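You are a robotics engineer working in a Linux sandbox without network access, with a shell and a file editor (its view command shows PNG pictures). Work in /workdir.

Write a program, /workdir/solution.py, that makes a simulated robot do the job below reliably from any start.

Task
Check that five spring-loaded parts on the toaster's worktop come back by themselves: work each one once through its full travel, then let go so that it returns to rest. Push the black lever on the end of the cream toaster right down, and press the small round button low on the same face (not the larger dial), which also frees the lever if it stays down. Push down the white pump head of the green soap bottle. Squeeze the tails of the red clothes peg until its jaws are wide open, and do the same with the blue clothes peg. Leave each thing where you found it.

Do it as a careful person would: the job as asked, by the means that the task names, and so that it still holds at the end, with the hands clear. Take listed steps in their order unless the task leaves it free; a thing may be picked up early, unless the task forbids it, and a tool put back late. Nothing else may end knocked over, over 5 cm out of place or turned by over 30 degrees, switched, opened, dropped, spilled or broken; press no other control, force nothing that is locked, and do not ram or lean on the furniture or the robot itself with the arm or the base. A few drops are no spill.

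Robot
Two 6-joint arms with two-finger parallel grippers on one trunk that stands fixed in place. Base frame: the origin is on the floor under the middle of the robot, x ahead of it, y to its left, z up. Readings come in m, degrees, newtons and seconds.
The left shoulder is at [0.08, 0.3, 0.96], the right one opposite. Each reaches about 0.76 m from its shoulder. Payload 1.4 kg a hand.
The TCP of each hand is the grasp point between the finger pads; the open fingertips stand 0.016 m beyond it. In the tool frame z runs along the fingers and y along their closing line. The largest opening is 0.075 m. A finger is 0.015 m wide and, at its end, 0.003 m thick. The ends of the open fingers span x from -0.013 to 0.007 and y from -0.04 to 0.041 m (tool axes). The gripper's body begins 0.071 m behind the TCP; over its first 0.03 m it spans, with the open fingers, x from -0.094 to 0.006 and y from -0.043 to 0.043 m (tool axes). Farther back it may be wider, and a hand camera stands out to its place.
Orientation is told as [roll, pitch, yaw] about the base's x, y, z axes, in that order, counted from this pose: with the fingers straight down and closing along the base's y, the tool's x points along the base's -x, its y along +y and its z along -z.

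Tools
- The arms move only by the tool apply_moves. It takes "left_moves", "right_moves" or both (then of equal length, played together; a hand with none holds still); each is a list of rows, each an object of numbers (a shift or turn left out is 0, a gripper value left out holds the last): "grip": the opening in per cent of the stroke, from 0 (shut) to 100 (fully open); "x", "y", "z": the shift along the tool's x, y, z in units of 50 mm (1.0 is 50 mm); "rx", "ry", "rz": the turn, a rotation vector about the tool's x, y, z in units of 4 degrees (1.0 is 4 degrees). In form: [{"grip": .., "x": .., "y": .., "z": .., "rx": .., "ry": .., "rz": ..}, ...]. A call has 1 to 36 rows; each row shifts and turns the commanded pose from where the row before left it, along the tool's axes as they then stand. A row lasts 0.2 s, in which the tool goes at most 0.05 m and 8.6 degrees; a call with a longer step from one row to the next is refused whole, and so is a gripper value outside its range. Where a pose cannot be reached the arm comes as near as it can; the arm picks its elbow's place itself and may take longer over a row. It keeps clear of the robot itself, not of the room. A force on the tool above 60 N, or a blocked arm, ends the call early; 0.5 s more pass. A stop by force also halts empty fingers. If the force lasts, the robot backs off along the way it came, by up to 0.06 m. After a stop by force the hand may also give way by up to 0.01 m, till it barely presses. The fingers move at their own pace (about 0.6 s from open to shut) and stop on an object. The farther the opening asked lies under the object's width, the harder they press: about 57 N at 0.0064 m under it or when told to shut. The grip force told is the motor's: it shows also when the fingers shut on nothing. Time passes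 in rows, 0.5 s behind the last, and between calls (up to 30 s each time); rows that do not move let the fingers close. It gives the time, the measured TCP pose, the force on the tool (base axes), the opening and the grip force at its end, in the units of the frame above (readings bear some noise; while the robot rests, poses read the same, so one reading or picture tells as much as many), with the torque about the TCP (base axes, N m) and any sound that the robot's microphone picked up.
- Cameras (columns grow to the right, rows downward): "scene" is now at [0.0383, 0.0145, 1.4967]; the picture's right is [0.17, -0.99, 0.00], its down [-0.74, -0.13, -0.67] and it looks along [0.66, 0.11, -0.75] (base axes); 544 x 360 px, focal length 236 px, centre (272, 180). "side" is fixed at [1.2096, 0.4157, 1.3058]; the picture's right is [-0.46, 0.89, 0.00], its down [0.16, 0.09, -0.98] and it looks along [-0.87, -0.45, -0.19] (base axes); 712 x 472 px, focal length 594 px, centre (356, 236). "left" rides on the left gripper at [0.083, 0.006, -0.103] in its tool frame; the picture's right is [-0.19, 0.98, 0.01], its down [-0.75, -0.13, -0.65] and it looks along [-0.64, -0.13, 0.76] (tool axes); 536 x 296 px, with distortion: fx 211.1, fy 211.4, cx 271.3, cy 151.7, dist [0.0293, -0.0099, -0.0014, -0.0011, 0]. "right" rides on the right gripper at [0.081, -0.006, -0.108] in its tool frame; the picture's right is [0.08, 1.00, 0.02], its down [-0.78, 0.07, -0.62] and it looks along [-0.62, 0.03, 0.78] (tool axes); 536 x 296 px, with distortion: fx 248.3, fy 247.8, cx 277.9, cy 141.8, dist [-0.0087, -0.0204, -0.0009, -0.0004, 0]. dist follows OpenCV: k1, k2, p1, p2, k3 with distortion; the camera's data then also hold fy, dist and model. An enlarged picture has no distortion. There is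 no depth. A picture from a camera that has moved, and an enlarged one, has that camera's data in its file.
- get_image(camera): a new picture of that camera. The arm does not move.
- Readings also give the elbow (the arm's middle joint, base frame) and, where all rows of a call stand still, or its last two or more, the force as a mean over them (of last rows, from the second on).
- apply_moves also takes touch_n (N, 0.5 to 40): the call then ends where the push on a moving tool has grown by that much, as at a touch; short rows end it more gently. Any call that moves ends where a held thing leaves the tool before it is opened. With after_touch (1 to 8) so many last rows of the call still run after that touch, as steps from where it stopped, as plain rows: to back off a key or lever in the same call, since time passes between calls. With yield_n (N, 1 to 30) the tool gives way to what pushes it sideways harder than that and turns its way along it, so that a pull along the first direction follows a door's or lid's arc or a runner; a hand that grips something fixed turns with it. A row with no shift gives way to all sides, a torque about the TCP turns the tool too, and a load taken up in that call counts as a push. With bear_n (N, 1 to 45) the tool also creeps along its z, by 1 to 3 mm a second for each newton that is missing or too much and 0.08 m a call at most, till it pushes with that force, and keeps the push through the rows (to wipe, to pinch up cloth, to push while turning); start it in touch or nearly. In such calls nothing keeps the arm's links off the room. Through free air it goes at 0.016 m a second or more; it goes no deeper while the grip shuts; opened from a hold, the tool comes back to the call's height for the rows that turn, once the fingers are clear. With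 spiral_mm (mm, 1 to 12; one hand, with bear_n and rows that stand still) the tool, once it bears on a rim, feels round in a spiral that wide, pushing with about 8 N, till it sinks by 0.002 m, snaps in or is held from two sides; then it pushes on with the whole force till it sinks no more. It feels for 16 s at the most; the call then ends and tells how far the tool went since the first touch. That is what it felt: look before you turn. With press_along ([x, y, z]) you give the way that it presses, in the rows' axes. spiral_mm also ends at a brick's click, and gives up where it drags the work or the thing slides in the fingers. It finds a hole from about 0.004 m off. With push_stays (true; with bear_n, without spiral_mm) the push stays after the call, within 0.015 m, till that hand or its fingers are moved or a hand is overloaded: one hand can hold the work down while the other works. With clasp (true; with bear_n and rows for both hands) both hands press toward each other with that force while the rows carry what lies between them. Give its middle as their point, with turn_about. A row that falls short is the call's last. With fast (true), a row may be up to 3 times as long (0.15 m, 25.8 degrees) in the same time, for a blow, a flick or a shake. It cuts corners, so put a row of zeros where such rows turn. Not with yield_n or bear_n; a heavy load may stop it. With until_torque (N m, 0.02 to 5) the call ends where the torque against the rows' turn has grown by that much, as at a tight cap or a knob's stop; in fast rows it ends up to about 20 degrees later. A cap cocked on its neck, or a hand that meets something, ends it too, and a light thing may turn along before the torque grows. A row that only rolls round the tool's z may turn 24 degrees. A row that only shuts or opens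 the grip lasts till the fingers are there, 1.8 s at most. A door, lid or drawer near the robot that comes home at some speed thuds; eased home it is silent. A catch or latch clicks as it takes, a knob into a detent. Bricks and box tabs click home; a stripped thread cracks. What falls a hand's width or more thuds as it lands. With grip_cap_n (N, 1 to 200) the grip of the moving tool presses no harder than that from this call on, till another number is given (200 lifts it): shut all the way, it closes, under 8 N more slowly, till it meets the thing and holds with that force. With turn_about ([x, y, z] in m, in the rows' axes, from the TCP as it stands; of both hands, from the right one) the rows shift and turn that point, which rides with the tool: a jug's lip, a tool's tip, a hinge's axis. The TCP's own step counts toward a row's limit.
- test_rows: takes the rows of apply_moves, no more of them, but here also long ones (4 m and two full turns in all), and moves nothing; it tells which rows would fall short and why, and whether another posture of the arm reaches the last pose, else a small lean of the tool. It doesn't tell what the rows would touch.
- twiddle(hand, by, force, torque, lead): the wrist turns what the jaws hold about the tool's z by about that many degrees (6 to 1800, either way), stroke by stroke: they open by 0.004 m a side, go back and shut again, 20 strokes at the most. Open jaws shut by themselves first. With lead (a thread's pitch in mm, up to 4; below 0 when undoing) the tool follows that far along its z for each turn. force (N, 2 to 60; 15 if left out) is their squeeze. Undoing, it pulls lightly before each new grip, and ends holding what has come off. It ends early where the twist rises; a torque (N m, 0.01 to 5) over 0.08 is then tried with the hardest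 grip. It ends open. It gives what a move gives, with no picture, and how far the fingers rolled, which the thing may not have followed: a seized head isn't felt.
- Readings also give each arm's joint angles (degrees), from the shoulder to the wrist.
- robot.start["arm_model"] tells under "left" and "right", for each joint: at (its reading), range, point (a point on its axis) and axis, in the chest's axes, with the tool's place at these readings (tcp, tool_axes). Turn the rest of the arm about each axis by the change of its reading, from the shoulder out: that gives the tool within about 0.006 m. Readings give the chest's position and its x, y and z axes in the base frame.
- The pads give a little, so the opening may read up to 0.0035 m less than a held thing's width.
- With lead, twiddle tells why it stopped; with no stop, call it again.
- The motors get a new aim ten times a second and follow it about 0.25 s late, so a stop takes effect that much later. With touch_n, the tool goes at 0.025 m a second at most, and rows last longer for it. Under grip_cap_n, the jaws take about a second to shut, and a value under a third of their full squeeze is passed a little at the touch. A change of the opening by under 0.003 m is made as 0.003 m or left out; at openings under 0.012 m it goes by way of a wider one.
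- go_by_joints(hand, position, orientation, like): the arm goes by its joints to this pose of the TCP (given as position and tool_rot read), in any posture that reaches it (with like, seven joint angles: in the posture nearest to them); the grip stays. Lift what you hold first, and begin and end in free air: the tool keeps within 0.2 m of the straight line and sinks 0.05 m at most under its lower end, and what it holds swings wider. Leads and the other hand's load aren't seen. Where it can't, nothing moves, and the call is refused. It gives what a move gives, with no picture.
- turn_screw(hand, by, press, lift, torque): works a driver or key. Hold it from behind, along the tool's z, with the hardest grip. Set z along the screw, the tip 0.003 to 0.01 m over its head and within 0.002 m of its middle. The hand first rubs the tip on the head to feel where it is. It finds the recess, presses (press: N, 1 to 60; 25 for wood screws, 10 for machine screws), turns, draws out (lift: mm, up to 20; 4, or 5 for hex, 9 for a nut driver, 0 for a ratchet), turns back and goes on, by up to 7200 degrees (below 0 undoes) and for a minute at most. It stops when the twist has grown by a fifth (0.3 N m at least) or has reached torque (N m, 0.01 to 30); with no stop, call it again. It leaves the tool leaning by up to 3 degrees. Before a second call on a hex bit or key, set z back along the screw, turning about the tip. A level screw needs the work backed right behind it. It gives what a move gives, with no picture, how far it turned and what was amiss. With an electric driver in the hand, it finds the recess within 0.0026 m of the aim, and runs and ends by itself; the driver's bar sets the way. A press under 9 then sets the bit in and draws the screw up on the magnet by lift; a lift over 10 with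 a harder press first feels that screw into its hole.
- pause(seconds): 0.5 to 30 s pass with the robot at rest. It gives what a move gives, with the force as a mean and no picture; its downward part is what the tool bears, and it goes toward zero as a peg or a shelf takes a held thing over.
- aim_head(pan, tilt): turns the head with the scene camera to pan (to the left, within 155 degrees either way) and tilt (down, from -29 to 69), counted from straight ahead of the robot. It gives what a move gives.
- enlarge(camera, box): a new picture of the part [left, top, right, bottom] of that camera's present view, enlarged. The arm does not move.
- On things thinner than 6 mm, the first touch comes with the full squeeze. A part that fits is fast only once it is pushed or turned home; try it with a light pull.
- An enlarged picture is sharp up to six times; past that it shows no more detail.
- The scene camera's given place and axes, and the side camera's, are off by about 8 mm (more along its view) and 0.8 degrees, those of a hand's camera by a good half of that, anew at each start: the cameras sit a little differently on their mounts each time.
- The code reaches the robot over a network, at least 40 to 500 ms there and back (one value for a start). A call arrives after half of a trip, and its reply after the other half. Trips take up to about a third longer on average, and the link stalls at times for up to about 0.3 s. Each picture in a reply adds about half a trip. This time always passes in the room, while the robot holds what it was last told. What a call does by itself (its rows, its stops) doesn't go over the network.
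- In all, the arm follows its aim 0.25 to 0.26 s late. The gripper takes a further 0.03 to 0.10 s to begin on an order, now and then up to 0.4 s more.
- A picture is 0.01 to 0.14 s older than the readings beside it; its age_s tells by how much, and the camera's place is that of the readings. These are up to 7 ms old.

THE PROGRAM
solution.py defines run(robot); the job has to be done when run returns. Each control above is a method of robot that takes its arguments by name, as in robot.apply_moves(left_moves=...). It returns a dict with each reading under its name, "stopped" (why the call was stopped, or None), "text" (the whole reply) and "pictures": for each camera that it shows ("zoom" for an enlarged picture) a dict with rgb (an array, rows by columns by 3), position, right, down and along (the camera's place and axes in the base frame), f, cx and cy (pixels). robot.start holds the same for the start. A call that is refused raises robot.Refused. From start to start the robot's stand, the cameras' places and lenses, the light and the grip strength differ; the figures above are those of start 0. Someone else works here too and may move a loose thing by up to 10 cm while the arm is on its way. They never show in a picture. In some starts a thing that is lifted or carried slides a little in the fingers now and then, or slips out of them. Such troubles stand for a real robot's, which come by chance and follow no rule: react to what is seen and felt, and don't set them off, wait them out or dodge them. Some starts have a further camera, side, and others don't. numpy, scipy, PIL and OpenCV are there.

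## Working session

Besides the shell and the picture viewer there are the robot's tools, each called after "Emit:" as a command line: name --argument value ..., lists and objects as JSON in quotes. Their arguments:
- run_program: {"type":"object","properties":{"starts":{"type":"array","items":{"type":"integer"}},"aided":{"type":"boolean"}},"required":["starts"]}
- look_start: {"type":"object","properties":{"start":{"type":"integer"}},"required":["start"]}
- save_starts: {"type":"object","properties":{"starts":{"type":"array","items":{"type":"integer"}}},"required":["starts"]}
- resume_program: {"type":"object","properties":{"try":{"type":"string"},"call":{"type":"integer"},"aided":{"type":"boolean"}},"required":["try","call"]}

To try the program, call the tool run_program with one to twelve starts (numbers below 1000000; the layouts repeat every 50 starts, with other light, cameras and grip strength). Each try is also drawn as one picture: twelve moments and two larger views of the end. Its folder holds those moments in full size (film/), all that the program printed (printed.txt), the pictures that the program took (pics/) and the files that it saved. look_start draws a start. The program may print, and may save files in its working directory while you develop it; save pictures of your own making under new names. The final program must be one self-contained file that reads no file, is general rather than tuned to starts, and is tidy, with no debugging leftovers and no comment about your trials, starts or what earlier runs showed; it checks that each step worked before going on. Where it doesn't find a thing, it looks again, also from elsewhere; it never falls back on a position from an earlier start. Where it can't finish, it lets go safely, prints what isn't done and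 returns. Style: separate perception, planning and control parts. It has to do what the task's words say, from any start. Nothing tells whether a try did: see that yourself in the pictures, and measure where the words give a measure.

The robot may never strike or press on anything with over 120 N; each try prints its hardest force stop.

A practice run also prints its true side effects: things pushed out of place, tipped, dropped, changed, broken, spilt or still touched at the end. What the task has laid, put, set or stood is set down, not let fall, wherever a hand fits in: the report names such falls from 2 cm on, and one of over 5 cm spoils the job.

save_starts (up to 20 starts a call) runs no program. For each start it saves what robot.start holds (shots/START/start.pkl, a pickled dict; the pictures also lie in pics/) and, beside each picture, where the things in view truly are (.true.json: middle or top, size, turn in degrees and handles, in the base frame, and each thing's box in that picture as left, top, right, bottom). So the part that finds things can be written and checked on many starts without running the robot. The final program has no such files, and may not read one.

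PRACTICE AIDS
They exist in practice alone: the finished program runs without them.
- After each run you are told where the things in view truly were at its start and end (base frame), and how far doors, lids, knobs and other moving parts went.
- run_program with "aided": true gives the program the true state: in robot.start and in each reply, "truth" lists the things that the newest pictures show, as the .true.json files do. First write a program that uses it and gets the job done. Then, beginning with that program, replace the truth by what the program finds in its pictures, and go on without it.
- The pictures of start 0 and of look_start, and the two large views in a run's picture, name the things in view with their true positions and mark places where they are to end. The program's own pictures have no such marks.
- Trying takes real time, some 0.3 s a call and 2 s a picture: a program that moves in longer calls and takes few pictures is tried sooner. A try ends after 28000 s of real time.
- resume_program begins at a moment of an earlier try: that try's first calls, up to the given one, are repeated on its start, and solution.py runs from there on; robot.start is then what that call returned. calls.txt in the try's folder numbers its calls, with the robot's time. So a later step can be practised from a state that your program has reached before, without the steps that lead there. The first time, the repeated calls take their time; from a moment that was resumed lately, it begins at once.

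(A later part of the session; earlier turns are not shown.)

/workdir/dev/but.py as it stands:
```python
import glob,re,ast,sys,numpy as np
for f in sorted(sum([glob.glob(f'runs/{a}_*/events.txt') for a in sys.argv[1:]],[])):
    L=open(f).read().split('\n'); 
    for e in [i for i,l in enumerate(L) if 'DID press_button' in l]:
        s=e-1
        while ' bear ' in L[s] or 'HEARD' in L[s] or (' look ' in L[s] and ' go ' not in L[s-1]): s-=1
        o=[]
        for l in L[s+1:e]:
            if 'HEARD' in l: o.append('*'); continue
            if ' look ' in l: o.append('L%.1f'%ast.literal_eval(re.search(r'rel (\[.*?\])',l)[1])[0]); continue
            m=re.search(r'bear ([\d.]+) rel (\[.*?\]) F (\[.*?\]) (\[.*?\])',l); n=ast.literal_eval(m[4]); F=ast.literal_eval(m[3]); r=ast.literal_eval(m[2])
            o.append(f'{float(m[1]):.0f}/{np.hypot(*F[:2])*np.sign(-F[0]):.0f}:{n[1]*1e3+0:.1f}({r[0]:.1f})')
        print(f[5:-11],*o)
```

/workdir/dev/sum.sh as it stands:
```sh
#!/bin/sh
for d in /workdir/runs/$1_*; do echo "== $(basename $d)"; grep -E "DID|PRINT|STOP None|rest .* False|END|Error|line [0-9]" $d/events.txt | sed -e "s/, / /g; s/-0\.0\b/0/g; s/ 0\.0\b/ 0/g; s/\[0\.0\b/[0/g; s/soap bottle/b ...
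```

```bash
cd /workdir && sh dev/sum.sh 023; python3 dev/but.py 023
```

```text
== 023_start0
 51 push_down toaster None [(r 35.4 0 [-1.5 -0.2 -76.7])] [0.076 0 0 0 0]
 97 press_button toaster None [(l 3.0 0 [6.1 -1.4 8.3]) (r 5.5 0 [-0.5 1.4 -2.3])] [0 0 0 0 0]
 97 PRINT toaster button: the button did not go home
135 press_button toaster None [(l 0 0 [-0.1 0.4 -2.3]) (r 0 0 [0 0.7 -1.6])] [0 0.0012 0 0 0]
135 PRINT toaster button: the right arm stopped: out of reach
172 press_button toaster None [(l 6.0 0 [1.5 0.4 -2.5]) (r 0 0 [-1.0 0.5 -1.1])] [0 0.002 0 0 0]
172 PRINT toaster button: the right arm stopped: out of reach
207 press_button toaster None [(r 9.0 0 [7.9 -0.9 -1.2])] [0 0.002 0 0 0]
253 PRINT second hand: the bottle is not where it was seen
276 push_down bottle None [(l 29.0 0 [1.8 0 -11.9]) (r 12.0 0 [0.1 -1.9 -14.3])] [0 0 0.016 0 0]
327 squeeze red peg None [(l 2.5 0.0084 [-1.4 -3.0 -5.5])] [0 0 0 16.0 0]
356 HEARD/STOP None stopped in row 6 (right hand): the held thing left the tool; the commanded pose is now the measured one
357 squeeze blue peg None [(r 0 0.018 [0.1 -0.6 3.6])] [0 0 0 0 0]
357 PRINT blue peg: the right arm stopped: stopped in row 6 (right hand): the held thing left the tool; the commanded pose is now 
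382 squeeze blue peg None [(r 2.5 0.0081 [-1.1 -6.7 -4.0])] [0 0 0 0 16.0]
392 PRINT All five parts came back.
392 END t 687.9 cpu 55 moved [(toas 0 0) (soap 0 0) (red  11 3) (blue 4 10)]
== 023_start13
 44 push_down toaster None [(r 20.0 0 [-0.6 -1.7 -76.1])] [0.076 0 0 0 0]
 84 press_button toaster None [(l 3.0 0 [3.1 0.3 3.3]) (r 0 0 [-1.2 0.4 3.6])] [0 0.002 0 0 0]
 84 PRINT toaster button: the right arm stopped: out of reach
122 press_button toaster None [(l 3.0 0 [2.2 -1.4 0.7]) (r 0 0 [0.7 0.9 -1.5])] [0 0.002 0 0 0]
122 PRINT toaster button: the right arm stopped: out of reach
162 press_button toaster None [(l 9.0 0 [16.2 -2.1 14.3]) (r 11.5 0 [2.8 -0.4 -3.7])] [0 0 0 0 0]
247 push_down bottle None [(l 39.0 0 [1.5 0.9 -18.8]) (r 6.0 0 [-0.6 -1.4 -15.8])] [0 0 0.016 0 0]
287 HEARD/STOP None stopped in row 5 (left hand): the held thing left the tool; the commanded pose is now the measured one
288 squeeze red peg None [(l 0 0.0159 [2.1 -0.2 1.4])] [0 0 0 5.6 0]
288 PRINT red peg: the left arm stopped: stopped in row 5 (left hand): the held thing left the tool; the commanded pose is now the
313 squeeze red peg None [(l 2.5 0.0084 [-0.6 -0.8 -2.5])] [0 0 0 16.0 0]
343 squeeze blue peg None [(r 2.5 0.0084 [-0.9 -1.7 -1.5])] [0 0 0 0 16.0]
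353 PRINT All five parts came back.
353 END t 608.5 cpu 49 moved [(toas 7 -1) (soap 2 0) (red  12 50) (blue 1 1)]
== 023_start3
 36 push_down toaster None [(r 8.0 0 [0.2 -0.6 -76.0])] [0.076 0 0 0 0]
 73 press_button toaster None [(l 6.0 0 [4.2 -1.8 1.5]) (r 0 0 [0.5 0.4 -1.5])] [0.0754 0 0 0 0]
 73 PRINT toaster button: the right arm stopped: out of reach
117 press_button toaster None [(l 0 0 [12.6 -4.7 18.7]) (r 14.5 0 [0.3 3.1 -6.1])] [0 0 0 0 0]
117 PRINT toaster button: the left arm stopped: out of reach
160 press_button toaster None [(l 9.0 0 [13.8 0.2 22.0]) (r 11.5 0 [1.1 -0.1 -5.3])] [0 0 0 0 0]
160 PRINT toaster button: the button did not go home
191 press_button toaster None [(r 9.0 0 [28.4 -8.9 6.4])] [0 0 0 0 0]
191 PRINT toaster button: the button did not go home
221 press_button toaster None [(l 6.0 0 [9.8 -6.1 19.0])] [0 0 0 0 0]
221 PRINT toaster button: the button did not go home
293 push_down bottle None [(l 39.0 0 [1.8 1.5 -18.8]) (r 6.0 0 [-1.2 -0.5 -16.6])] [0 0 0.016 0 0]
336 squeeze red peg None [(r 2.5 0.007 [0.4 1.0 -2.0])] [0 0 0 16.0 0]
366 squeeze blue peg None [(r 2.5 0.007 [-1.3 -4.1 -1.0])] [0 0 0 0 16.0]
376 PRINT Not done: toaster button
376 END t 582.2 cpu 53 moved [(toas 52 -5) (soap 0 1) (red  2 1) (blue 2 0)]
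023_start0 0/10:0.0(0.9) 6/-3:0.0(-0.5) * 3/10:0.0(6.1)
023_start0 * 0/11:1.1(-0.1) 6/8:1.2(0.0)
023_start0 * 0/10:1.0(-0.6) 6/5:0.9(-1.3) 3/13:2.0(1.0) 8/2:2.0(-1.7) 6/12:2.0(1.5) 12/8:2.0(-1.0)
023_start0 0/10:0.0(0.5) * 3/0:2.0(4.7) 6/10:2.0(6.5) 9/10:2.0(7.9)
023_start13 0/6:0.0(0.3) 6/6:0.0(-0.7) * 3/6:2.0(3.1) 8/2:2.0(-1.2)
023_start13 * 0/9:0.7(0.5) 6/5:0.7(-0.1) 3/7:2.0(2.2) 8/-4:2.0(0.7)
023_start13 0/7:0.3(-0.1) 6/-2:0.2(0.7) * 3/8:2.0(2.2) 8/4:2.0(1.1) 6/6:2.0(5.4) 12/1:2.0(2.8) 9/5:0.0(16.2)
023_start3 0/8:0.0(0.6) 6/3:0.0(0.2) 3/5:0.0(2.2) 8/-3:0.0(-0.3) 6/12:0.0(4.2) 12/-8:0.0(0.5)
023_start3 0/8:0.0(-0.3) 6/-5:0.0(-0.8) 3/12:0.0(0.9) 8/-1:0.0(-0.6) 6/12:0.0(2.0) 12/7:0.0(0.3) 9/12:0.1(6.6) 14/-2:0.0(0.3) 13/6:0.0(12.6)
023_start3 0/9:0.0(-0.7) 6/-1:0.0(0.7) 3/11:0.0(0.4) 8/3:0.0(0.8) 6/3:0.0(0.3) 12/4:0.0(1.1) 9/11:0.0(13.8)
023_start3 0/4:0.0(-1.4) 3/4:0.0(-0.2) 6/4:0.0(6.5) 9/7:0.0(28.4)
023_start3 0/10:0.0(-0.7) 3/10:0.0(-0.1) 6/5:0.0(9.8)
```

```bash
cd /workdir && wc src/*.py && cat src/d_control.py src/e_job.py
```

```text
  239  1190  9722 src/a_shapes.py
  269  1633 13895 src/b_percept.py
  291  1810 15435 src/c_plan.py
  299  1461 14233 src/d_control.py
  161   776  7531 src/e_job.py
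 1259  6870 60816 total
# ------------------------------------------------------------------------------- control

class Arm:
    """Drives one arm. Postures passed in and out are true ones: readings plus the seen offsets."""

    USUAL_LAG = np.array([0.3, 0.7, 0.7, 0.6, 0.4, 0.3]) * DEG
    MOST_GIVE = 0.001

    def __init__(self, robot, side):
        self.robot, self.side = robot, side
        self.model = ArmModel(robot.start, side)
        self.offsets = self.unloaded_offsets = np.zeros(6)
        self.lags = np.array([-self.USUAL_LAG, self.USUAL_LAG])
        self.sounds, self.approach, self.mount_checked = "", None, False
        self._read(robot.start)
        self.aim, self.force = self.motors, 0.0
        self.trail = way_from_rest(self.model, self.motors)
        self.rest = self.trail[0]

    @property
    def joints(self):
        return self.motors + self.offsets

    def tip(self):
        return self.model.pose(self.joints, self.approach.tool_point)[0]

    def depth(self):
        """How far the tool point is past the approach's place."""
        return (self.tip() - self.approach.place()) @ self.approach.direction()

    def miss(self):
        """How far the tool point is beside the approach's line."""
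        return np.linalg.norm(self.tip() - self.approach.place(-self.depth()))

    def correct(self, offsets):
        self.offsets = offsets
        if not self.force:
            self.unloaded_offsets = offsets

    def _read(self, reply):
        self.motors = np.array(reply[self.side + "_joint angles"])[self.model.used] * DEG
        self.gap = reply[self.side + "_finger_gap"]
        self.sounds += str(reply.get("heard") or "")

    def _call(self, control, **arguments):
        """Makes a call that moves the arm; tells what went wrong in it, if anything."""
        try:
            reply = control(**arguments)
        except self.robot.Refused as refusal:
            return f"refused: {refusal}"
        self._read(reply)
        return reply["stopped"] or ("out of reach" if "out of reach" in reply["text"] else None)

    def _play(self, rows):
        for first in range(0, len(rows), 36):
            moves = {self.side + "_moves": rows[first:first + 36]}
            trouble = self._call(self.robot.apply_moves, **moves)
            if trouble:
                self.settle(self.motors)
                raise Setback(f"the {self.side} arm stopped: {trouble}")

    def _drive(self, postures, pace):
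        """Leads the motors' aim through the postures, by about pace metres in a row."""
        aims = np.vstack([self.aim, np.clip(postures - self.offsets, self.model.low, self.model.high)])
        aims = np.vstack([np.linspace(a, b, 5)[:-1] for a, b in itertools.pairwise(aims)] + [aims[-1]])
        shifts, turns = self._steps(aims)
        lengths = np.maximum(np.linalg.norm(shifts, axis=1), 0.33 * np.linalg.norm(turns, axis=1))
        along = np.append(0, np.cumsum(lengths + 1e-9))
        time = np.linspace(0, 1, int(np.ceil(along[-1] / pace)) + 1)
        eased = along[-1] * time ** 2 * (3 - 2 * time)
        aims = np.column_stack([np.interp(eased, along, angles) for angles in aims.T])
        shifts, turns = self._steps(aims)
        rows = [dict(zip(("x", "y", "z", "rx", "ry", "rz"), map(float, row)))
                for row in np.hstack([shifts / 0.05, turns / (4 * DEG)])]
        self.aim = aims[-1]
        self._play(rows + [{}])

    def _steps(self, postures):
        places, axes = self.model.pose(postures)
        back = np.swapaxes(axes[:-1], -1, -2)
        return turned(back, np.diff(places, axis=0)), rotation_vector(back @ axes[1:])

    def _lag(self, way):
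        """How far friction keeps the joints behind their aim when they are to go that way."""
        return self.lags.mean(0) + np.ptp(self.lags, axis=0) / 2 * np.clip(way / (0.3 * DEG), -1, 1)

    def follow(self, postures, pace):
        """Moves through free air, and notes how far the joints lag."""
        before, way = self.motors, postures[-1] - postures[-2]
        self._drive(postures[1:] + self._lag(way), pace)
        lag, moved = self.aim - self.motors, self.motors - before
        if np.abs(lag).max() > 4 * DEG:
            self.settle(self.motors)
            raise Setback(f"the {self.side} arm is held back")
        telling = np.flatnonzero((moved * np.sign(way) > 0.5 * DEG) & (np.abs(lag) < 2 * DEG))
        rising = (way[telling] > 0).astype(int)
        self.lags[rising, telling] += 0.3 * (lag[telling] - self.lags[rising, telling])

    def settle(self, motors):
        """Has the robot itself set its aim to a posture close by, which clears any slip of it."""
        place, axes = self.model.pose(motors)
        angles = Rotation.from_matrix(axes @ FINGERS_DOWN).as_euler("xyz", degrees=True)
        like = np.zeros(7)
        like[self.model.used] = motors / DEG
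        trouble = self._call(self.robot.go_by_joints, hand=self.side, position=place.tolist(),
                             orientation=angles.tolist(), like=like.tolist())
        self.aim, self.force = self.motors if trouble else motors, 0.0

    def set_out(self, path, approach):
        """Goes from rest to where an approach begins."""
        self.trail = path - self.offsets
        self.follow(path, 0.027)
        self.approach = approach

    def withdraw(self):
        """Goes to rest by the way it came."""
        nearest = np.linalg.norm(self.trail - self.motors, axis=1).argmin()
        self.follow(np.vstack([self.motors, self.trail[nearest::-1]]) + self.offsets, 0.027)
        self.settle(self.rest)

    def _posture_at(self, place):
        return self.model.solve(place, self.approach.axes, self.approach.tool_point, self.joints,
                                margin=np.abs(self.offsets) + DEG)[0]

    def go(self, place, pace=0.006):
        """A short free move of the approach's tool point."""
        self.follow(np.linspace(self.joints, self._posture_at(place), 4), pace)

    def bear(self, depth, force=0.0):
        """Aims so that, held at that depth, the tool point pushes along the approach with a force."""
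        approach = self.approach
        posture = self._posture_at(approach.place(-depth))
        lead = self.model.lead(posture, approach.tool_point, force * approach.direction())
        self.force = force
        self._drive(posture + self._lag(posture - self.joints) + lead, 0.005)

    def grip(self, gap, rows=1):
        openings = np.clip(100 * np.linspace(self.gap, gap, rows + 1)[1:] / FULL_GAP, 0, 100)
        self._play([{"grip": float(opening)} for opening in openings] + [{}, {}])

    def touch(self):
        """Goes on along the approach till the tool stays behind its aim, and rests there lightly."""
        wanted = self.depth()
        while self.depth() < 0.015:
            before = self.depth()
            wanted += 0.004
            self.bear(wanted)
            if wanted - self.depth() > 0.005 and self.depth() - before < 0.0015:
                self.bear(self.depth(), 2.5)
                return
        raise Setback(f"the fingers met nothing beside the {self.approach.thing.name}")

    def lean_harder(self, step):
        """Adds to the push, if the arm can, and follows the part for as long as it gives way."""
        approach = self.approach
        strength = self.model.strength(self.motors, approach.tool_point, approach.direction())
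        if strength < self.force + 1:
            return False
        force = min(self.force + max(step, 0.1 * self.force), strength)
        for _ in range(8):
            before = self.depth()
            self.bear(before, force)
            if self.depth() > approach.contact.stroke + 0.012 + force * self.MOST_GIVE:
                self.bear(self.depth())
                self.go(self.tip() - 0.03 * approach.axes[:, 2])
                raise Setback(f"the fingers slipped off the {approach.thing.name}")
            if self.depth() - before < 0.006:
                break
        return True

    def let_go(self):
        """Lets a sprung part push the fingers back, no faster than they yield, and draws off."""
        if self.approach is None:
            return
        approach = self.approach
        while self.force > 0:
            self.bear(self.depth(), max(0.85 * self.force - 2.2, 0))
        if self.gap < approach.contact.gap - 0.005:
            self.bear(self.depth() - 0.002)     # else a finger drags on the worktop as it opens
            self.grip(approach.contact.gap, rows=6)
        self.offsets = self.unloaded_offsets
        if self.depth() > -0.018:
            self.go(self.tip() - (self.depth() + 0.022) * approach.direction())
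        self.follow(np.array([self.motors, self.trail[-1]]) + self.offsets, 0.012)
        self.approach = None


class Eyes:
    """Takes the pictures and keeps the worktop's state up to date."""

    HEAD_AIMS = ((0, 47), (14, 43), (-14, 52))
    OFFSET_SPREAD = np.array([0.7, 1, 1, 2.5, 2.5, 2.5]) * DEG

    def __init__(self, robot, worktop):
        self.robot, self.worktop = robot, worktop
        self.head_aim = self.wide_view = None

    def _enlarge(self, camera, wide_view, pixels, margin):
        reply = self.robot.enlarge(camera=camera, box=wide_view.box_round(pixels, margin))
        return View(reply["pictures"]["zoom"])

    def _head_view(self, points, margin):
        return self._enlarge("scene", self.wide_view, self.wide_view.project(points), margin)

    def _aim_head(self, aim):
        if aim != self.head_aim:
            self.robot.aim_head(pan=aim[0], tilt=aim[1])
            self.wide_view = View(self.robot.get_image(camera="scene")["pictures"]["scene"])
            self.head_aim = aim

    def _hidden(self, view, thing):
        """The part of a head camera's picture in which the bottle would hide another thing."""
        bottle = self.worktop.bottle
        if thing is bottle or bottle.state is None:
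            return None
        return cv2.dilate(paint(view.size, sum(view.draw(bottle, bottle.state), [])), np.ones((7, 7)))

    def _confirm(self, thing, guess):
        """Fits the thing in a close picture by the head camera; tells whether it is there."""
        view = self._head_view(thing.corners(guess), 10)
        state, met = fit_in_view(view, thing, guess, 30, self._hidden(view, thing))
        if met < thing.CRISP_SHARE or abs(state[SCALE] - 1) > 0.15:
            return False
        thing.state = state
        if thing is self.worktop.toaster:
            self.worktop.height = state[HEIGHT]
        return True

    def _find(self, overview, thing):
        guesses = sightings(overview, thing, self.worktop.height, self._hidden(overview, thing))
        if thing.state is not None:
            guesses += [thing.with_travel(travel) for travel in thing.RESTS]
        return any(self._confirm(thing, guess) for guess in guesses)

    def survey(self, wanted, things=None):
        """Finds the things with the head camera, and looks round if the wanted one is missing."""
        missing = things or self.worktop.things
        for aim in self.HEAD_AIMS:
            self._aim_head(aim)
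            area = grid((0.3, 0.75), (-0.28, 0.28), self.worktop.height + np.array([0, 0.1]))
            overview = self._head_view(area @ rotation(UP, aim[0] * DEG).T, 0)
            missing = [thing for thing in missing if not self._find(overview, thing)]
            if all(thing is not wanted and thing.state is not None for thing in missing):
                return
        if wanted in missing:
            raise Setback(f"the {wanted.name} was not found")

    def is_at_rest(self, thing):
        """Whether the thing's sprung part fits the head camera's picture better at rest than in."""
        self.survey(thing, [thing])
        view = self._head_view(thing.corners(), 10)
        fits = [fit_in_view(view, thing, thing.with_travel(travel), 10, self._hidden(view, thing))
                for travel in (0, thing.STROKE)]
        return share_met(fits[0]) >= share_met(fits[1])

    def check_mount(self, arm):
        """Finds how the hand camera sits on its bracket, unless that is known already."""
        if arm.mount_checked:
            return
        model, wide = arm.model, arm.model.wide_view
        fits = [(model.mount, 0.6)]
        for gap in (FULL_GAP, 0.055, 0.035):
            arm.grip(gap)
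            tips = wide.project(np.vstack(both_fingers(FINGER_END, arm.gap)), model.mount)
            fits.append(fit_mount(self._enlarge(arm.side, wide, tips, 30), model.mount, arm.gap))
            if share_met(fits[-1]) > 0.85:
                break
        model.mount, arm.mount_checked = max(fits, key=share_met)[0], True

    def look(self, arm, rough=False, travel=None):
        """Fits the thing in the hand camera's picture: corrects its state and the arm's offsets.

        travel tells about how far the sprung part is in by now. Gives whether the thing was seen.
        """
        thing, model, wide = arm.approach.thing, arm.model, arm.model.wide_view
        margin = 70 if rough else 30
        guess = np.concatenate([thing.state, arm.offsets])
        spread = np.concatenate([[0.01, 0.01, 0.007, 1.5 * DEG, 0, 0], self.OFFSET_SPREAD])
        spread *= 1.0 if rough else 0.4
        if travel is not None:
            guess[TRAVEL], spread[TRAVEL] = travel, 0.003
        pixels = wide.project(thing.corners(guess), model.camera(arm.joints))
        view = self._enlarge(arm.side, wide, pixels, margin)

        def draw(numbers):
            return view.draw(thing, numbers[:6], model.camera(arm.motors + numbers[6:]))
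        numbers, met = fit_outline([view.tone(colour) for colour in thing.colours], draw, guess,
                                   spread, margin * view.focal / wide.focal, 4 if rough else 3,
                                   gripper_mask(view, model.mount, arm.gap))
        if met > thing.CRISP_SHARE and np.abs(numbers[6:] / self.OFFSET_SPREAD).max() < 5:
            thing.state = numbers[:6]
            arm.correct(numbers[6:])
            return True
        return not rough and self.look(arm, True, travel)

    def guide(self, arm, rough=False):
        if not self.look(arm, rough):
            raise Setback(f"the {arm.approach.thing.name} is not where it was seen")

# ------------------------------------------------------------------------------- the job

class Job:
    ATTEMPTS = 5
    MOST_PUSH = 47

    def __init__(self, robot):
        self.worktop = Worktop()
        self.eyes = Eyes(robot, self.worktop)
        self.arms = [Arm(robot, "left"), Arm(robot, "right")]
        self.arms_out = self.arms[::-1]     # away from rest, in the order in which they set out
        self.tried_axes, self.strokes, self.setbacks = [], 0, 0

    def carry_out(self):
        """Does the steps in their order; gives the names of those that were not done."""
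        toaster, bottle, red_peg, blue_peg = self.worktop.things
        steps = [("toaster lever", self.push_down, toaster, False),
                 ("toaster button", self.press_button, toaster, True),
                 ("soap pump", self.push_down, bottle, True),
                 ("red peg", self.squeeze, red_peg, True),
                 ("blue peg", self.squeeze, blue_peg, True)]
        return [step[0] for step in steps if not self.attempt(*step)]

    def attempt(self, name, work, thing, springs_back):
        """Works a part once and sees that it is back; tries anew where it could not be worked."""
        self.tried_axes, self.strokes, self.setbacks, worked = [], 0, 0, False
        while not worked and self.setbacks < self.ATTEMPTS and self.strokes < thing.MOST_STROKES:
            try:
                self.clear_hands()
                self.eyes.survey(thing)
                work(thing)
                worked = True
            except Setback as setback:
                print(f"{name}: {setback}")
                self.setbacks += 1
        for _ in range(self.ATTEMPTS):
            try:
                self.clear_hands()
                return worked and (not springs_back or self.eyes.is_at_rest(thing))
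            except Setback as setback:
                print(f"after the {name}: {setback}")
        return False

    def clear_hands(self, but=0):
        """Lets go gently and brings the arms to rest, out of the head's view; but so many stay."""
        while len(self.arms_out) > but:
            arm = self.arms_out[-1]
            arm.let_go()
            arm.withdraw()
            self.arms_out.pop()
            self.eyes.check_mount(arm)

    def reach(self, contact):
        """Brings the better free arm to where its camera sees the thing."""
        self.worktop.busy_arm = None
        for busy in self.arms_out:
            centres, radii = busy.model.balls(busy.joints, busy.gap)
            self.worktop.busy_arm = contact.thing.to_base(busy.approach.thing.to_local(centres)), radii
        plans = [(*best_approach(self.worktop, arm.model, arm.rest, contact, self.tried_axes), arm)
                 for arm in self.arms if arm not in self.arms_out]
        cost, approach, lookout, arm = min(plans, key=lambda plan: plan[0])
        if not np.isfinite(cost):
            raise Setback(f"no hand gets at the {contact.thing.name}")
        self.tried_axes.append(approach.axes)
        arm.grip(contact.gap)
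        arm.correct(arm.offsets / 2)
        path = route(self.worktop, arm.model, arm.joints, lookout, contact.gap)
        self.arms_out.append(arm)
        arm.set_out(path, approach)
        self.eyes.guide(arm, rough=True)
        return arm

    def close_in(self, contact, short_by):
        """Brings a hand's fingers to just short of the contact, guided by its camera."""
        arm = self.reach(contact)
        approach = arm.approach
        arm.go(approach.place(short_by + 0.016))
        self.eyes.guide(arm)
        for share in (1, 0.7, 0.7, 0.5, 0.5):    # play in the joints can make a full step overshoot
            arm.go(arm.tip() + share * (approach.place(short_by) - arm.tip()))
            self.eyes.guide(arm)
            if arm.miss() < 0.0025:
                break
        if arm.miss() > 0.005:
            raise Setback(f"the fingers do not line up with the {contact.thing.name}")
        return arm

    def push_down(self, thing):
        """Pushes a part right down; where one arm is too weak, the other one joins in beside it."""
        if self.lean_home(thing, thing.SPOTS[0]):
            return
        for spot in list(thing.SPOTS[1:]) * 3:
            try:
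                if self.lean_home(thing, spot):
                    return
                break
            except Setback as setback:
                print(f"second hand: {setback}")
                self.clear_hands(but=1)
        if thing.state[TRAVEL] < thing.STROKE - 0.002:
            raise Setback(f"the {thing.name} is too stiff")

    def lean_home(self, thing, spot):
        """Leans a free hand on a part ever harder; tells whether more force moved it no farther."""
        contact = leaning_contact(thing, spot, thing.PART, thing.STROKE)
        arm = self.close_in(contact, 0.008 - thing.state[TRAVEL])
        self.strokes += len(self.arms_out) == 1
        arm.bear(thing.state[TRAVEL])
        travels = {0.0: -np.inf}
        while sum(each.force for each in self.arms) < self.MOST_PUSH and arm.lean_harder(2):
            if arm.depth() > min(thing.STROKE - 0.008, thing.state[TRAVEL] + 0.02):
                if not self.eyes.look(arm, travel=min(arm.depth(), thing.STROKE)):
                    continue
                travel = travels[arm.force] = arm.depth()
                thing.state = thing.with_travel(min(travel, thing.STROKE))
                before = max(far for force, far in travels.items() if force <= max(arm.force - 4, 0))
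                if thing.STROKE - 0.0045 < travel < before + 0.0007:
                    return True
        return False

    def hold_down(self, toaster):
        arm = self.reach(leaning_contact(toaster, toaster.TOP_SPOT, toaster.TOP, 0.001))
        arm.go(arm.approach.place(0.015))
        arm.touch()
        return arm

    def press_button(self, toaster):
        """Presses the button while the other hand, if it can, keeps the toaster from sliding.

        The button clicks early in its travel; twice the force of the click takes it home.
        """
        holder = self.hold_down(toaster) if self.setbacks < 3 else None
        arm = self.close_in(poking_contact(toaster), 0.006)
        arm.sounds, enough, borne = "", np.inf, 0
        arm.bear(0.001)
        while borne < enough + 4 and (holder.lean_harder(3) if holder else borne < toaster.SAFE_PUSH):
            arm.bear(arm.depth() + 0.002, borne + 3 + borne // 9)
            if max(arm.miss(), arm.depth() - arm.force * arm.MOST_GIVE / 4) > 0.007 + arm.force * arm.MOST_GIVE / 5:
                break
            borne = arm.force
            if "click" in arm.sounds:
                enough = min(enough, 2 * borne)
        if borne < enough:
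            raise Setback("the button did not go home")

    def squeeze(self, peg):
        """Shuts the fingers on the tails; their opening, and a thud, tell that the tails have met."""
        arm = self.close_in(pinching_contact(peg), 0.014)
        arm.touch()
        arm.grip(peg.TAIL_WIDTH, rows=4)
        arm.sounds = ""
        arm.grip(0)
        least, most = np.array(peg.SQUEEZED_WIDTH) * peg.state[SCALE]
        if not least < arm.gap < most + 0.002 * ("thud" in arm.sounds):
            peg.overlap += 0.005 if arm.gap <= least else -0.003
            raise Setback(f"the fingers shut to {1000 * arm.gap:.1f} mm, not on the tails' ends")


def run(robot):
    not_done = Job(robot).carry_out()
    print("Not done: " + ", ".join(not_done) if not_done else "All five parts came back.")
```

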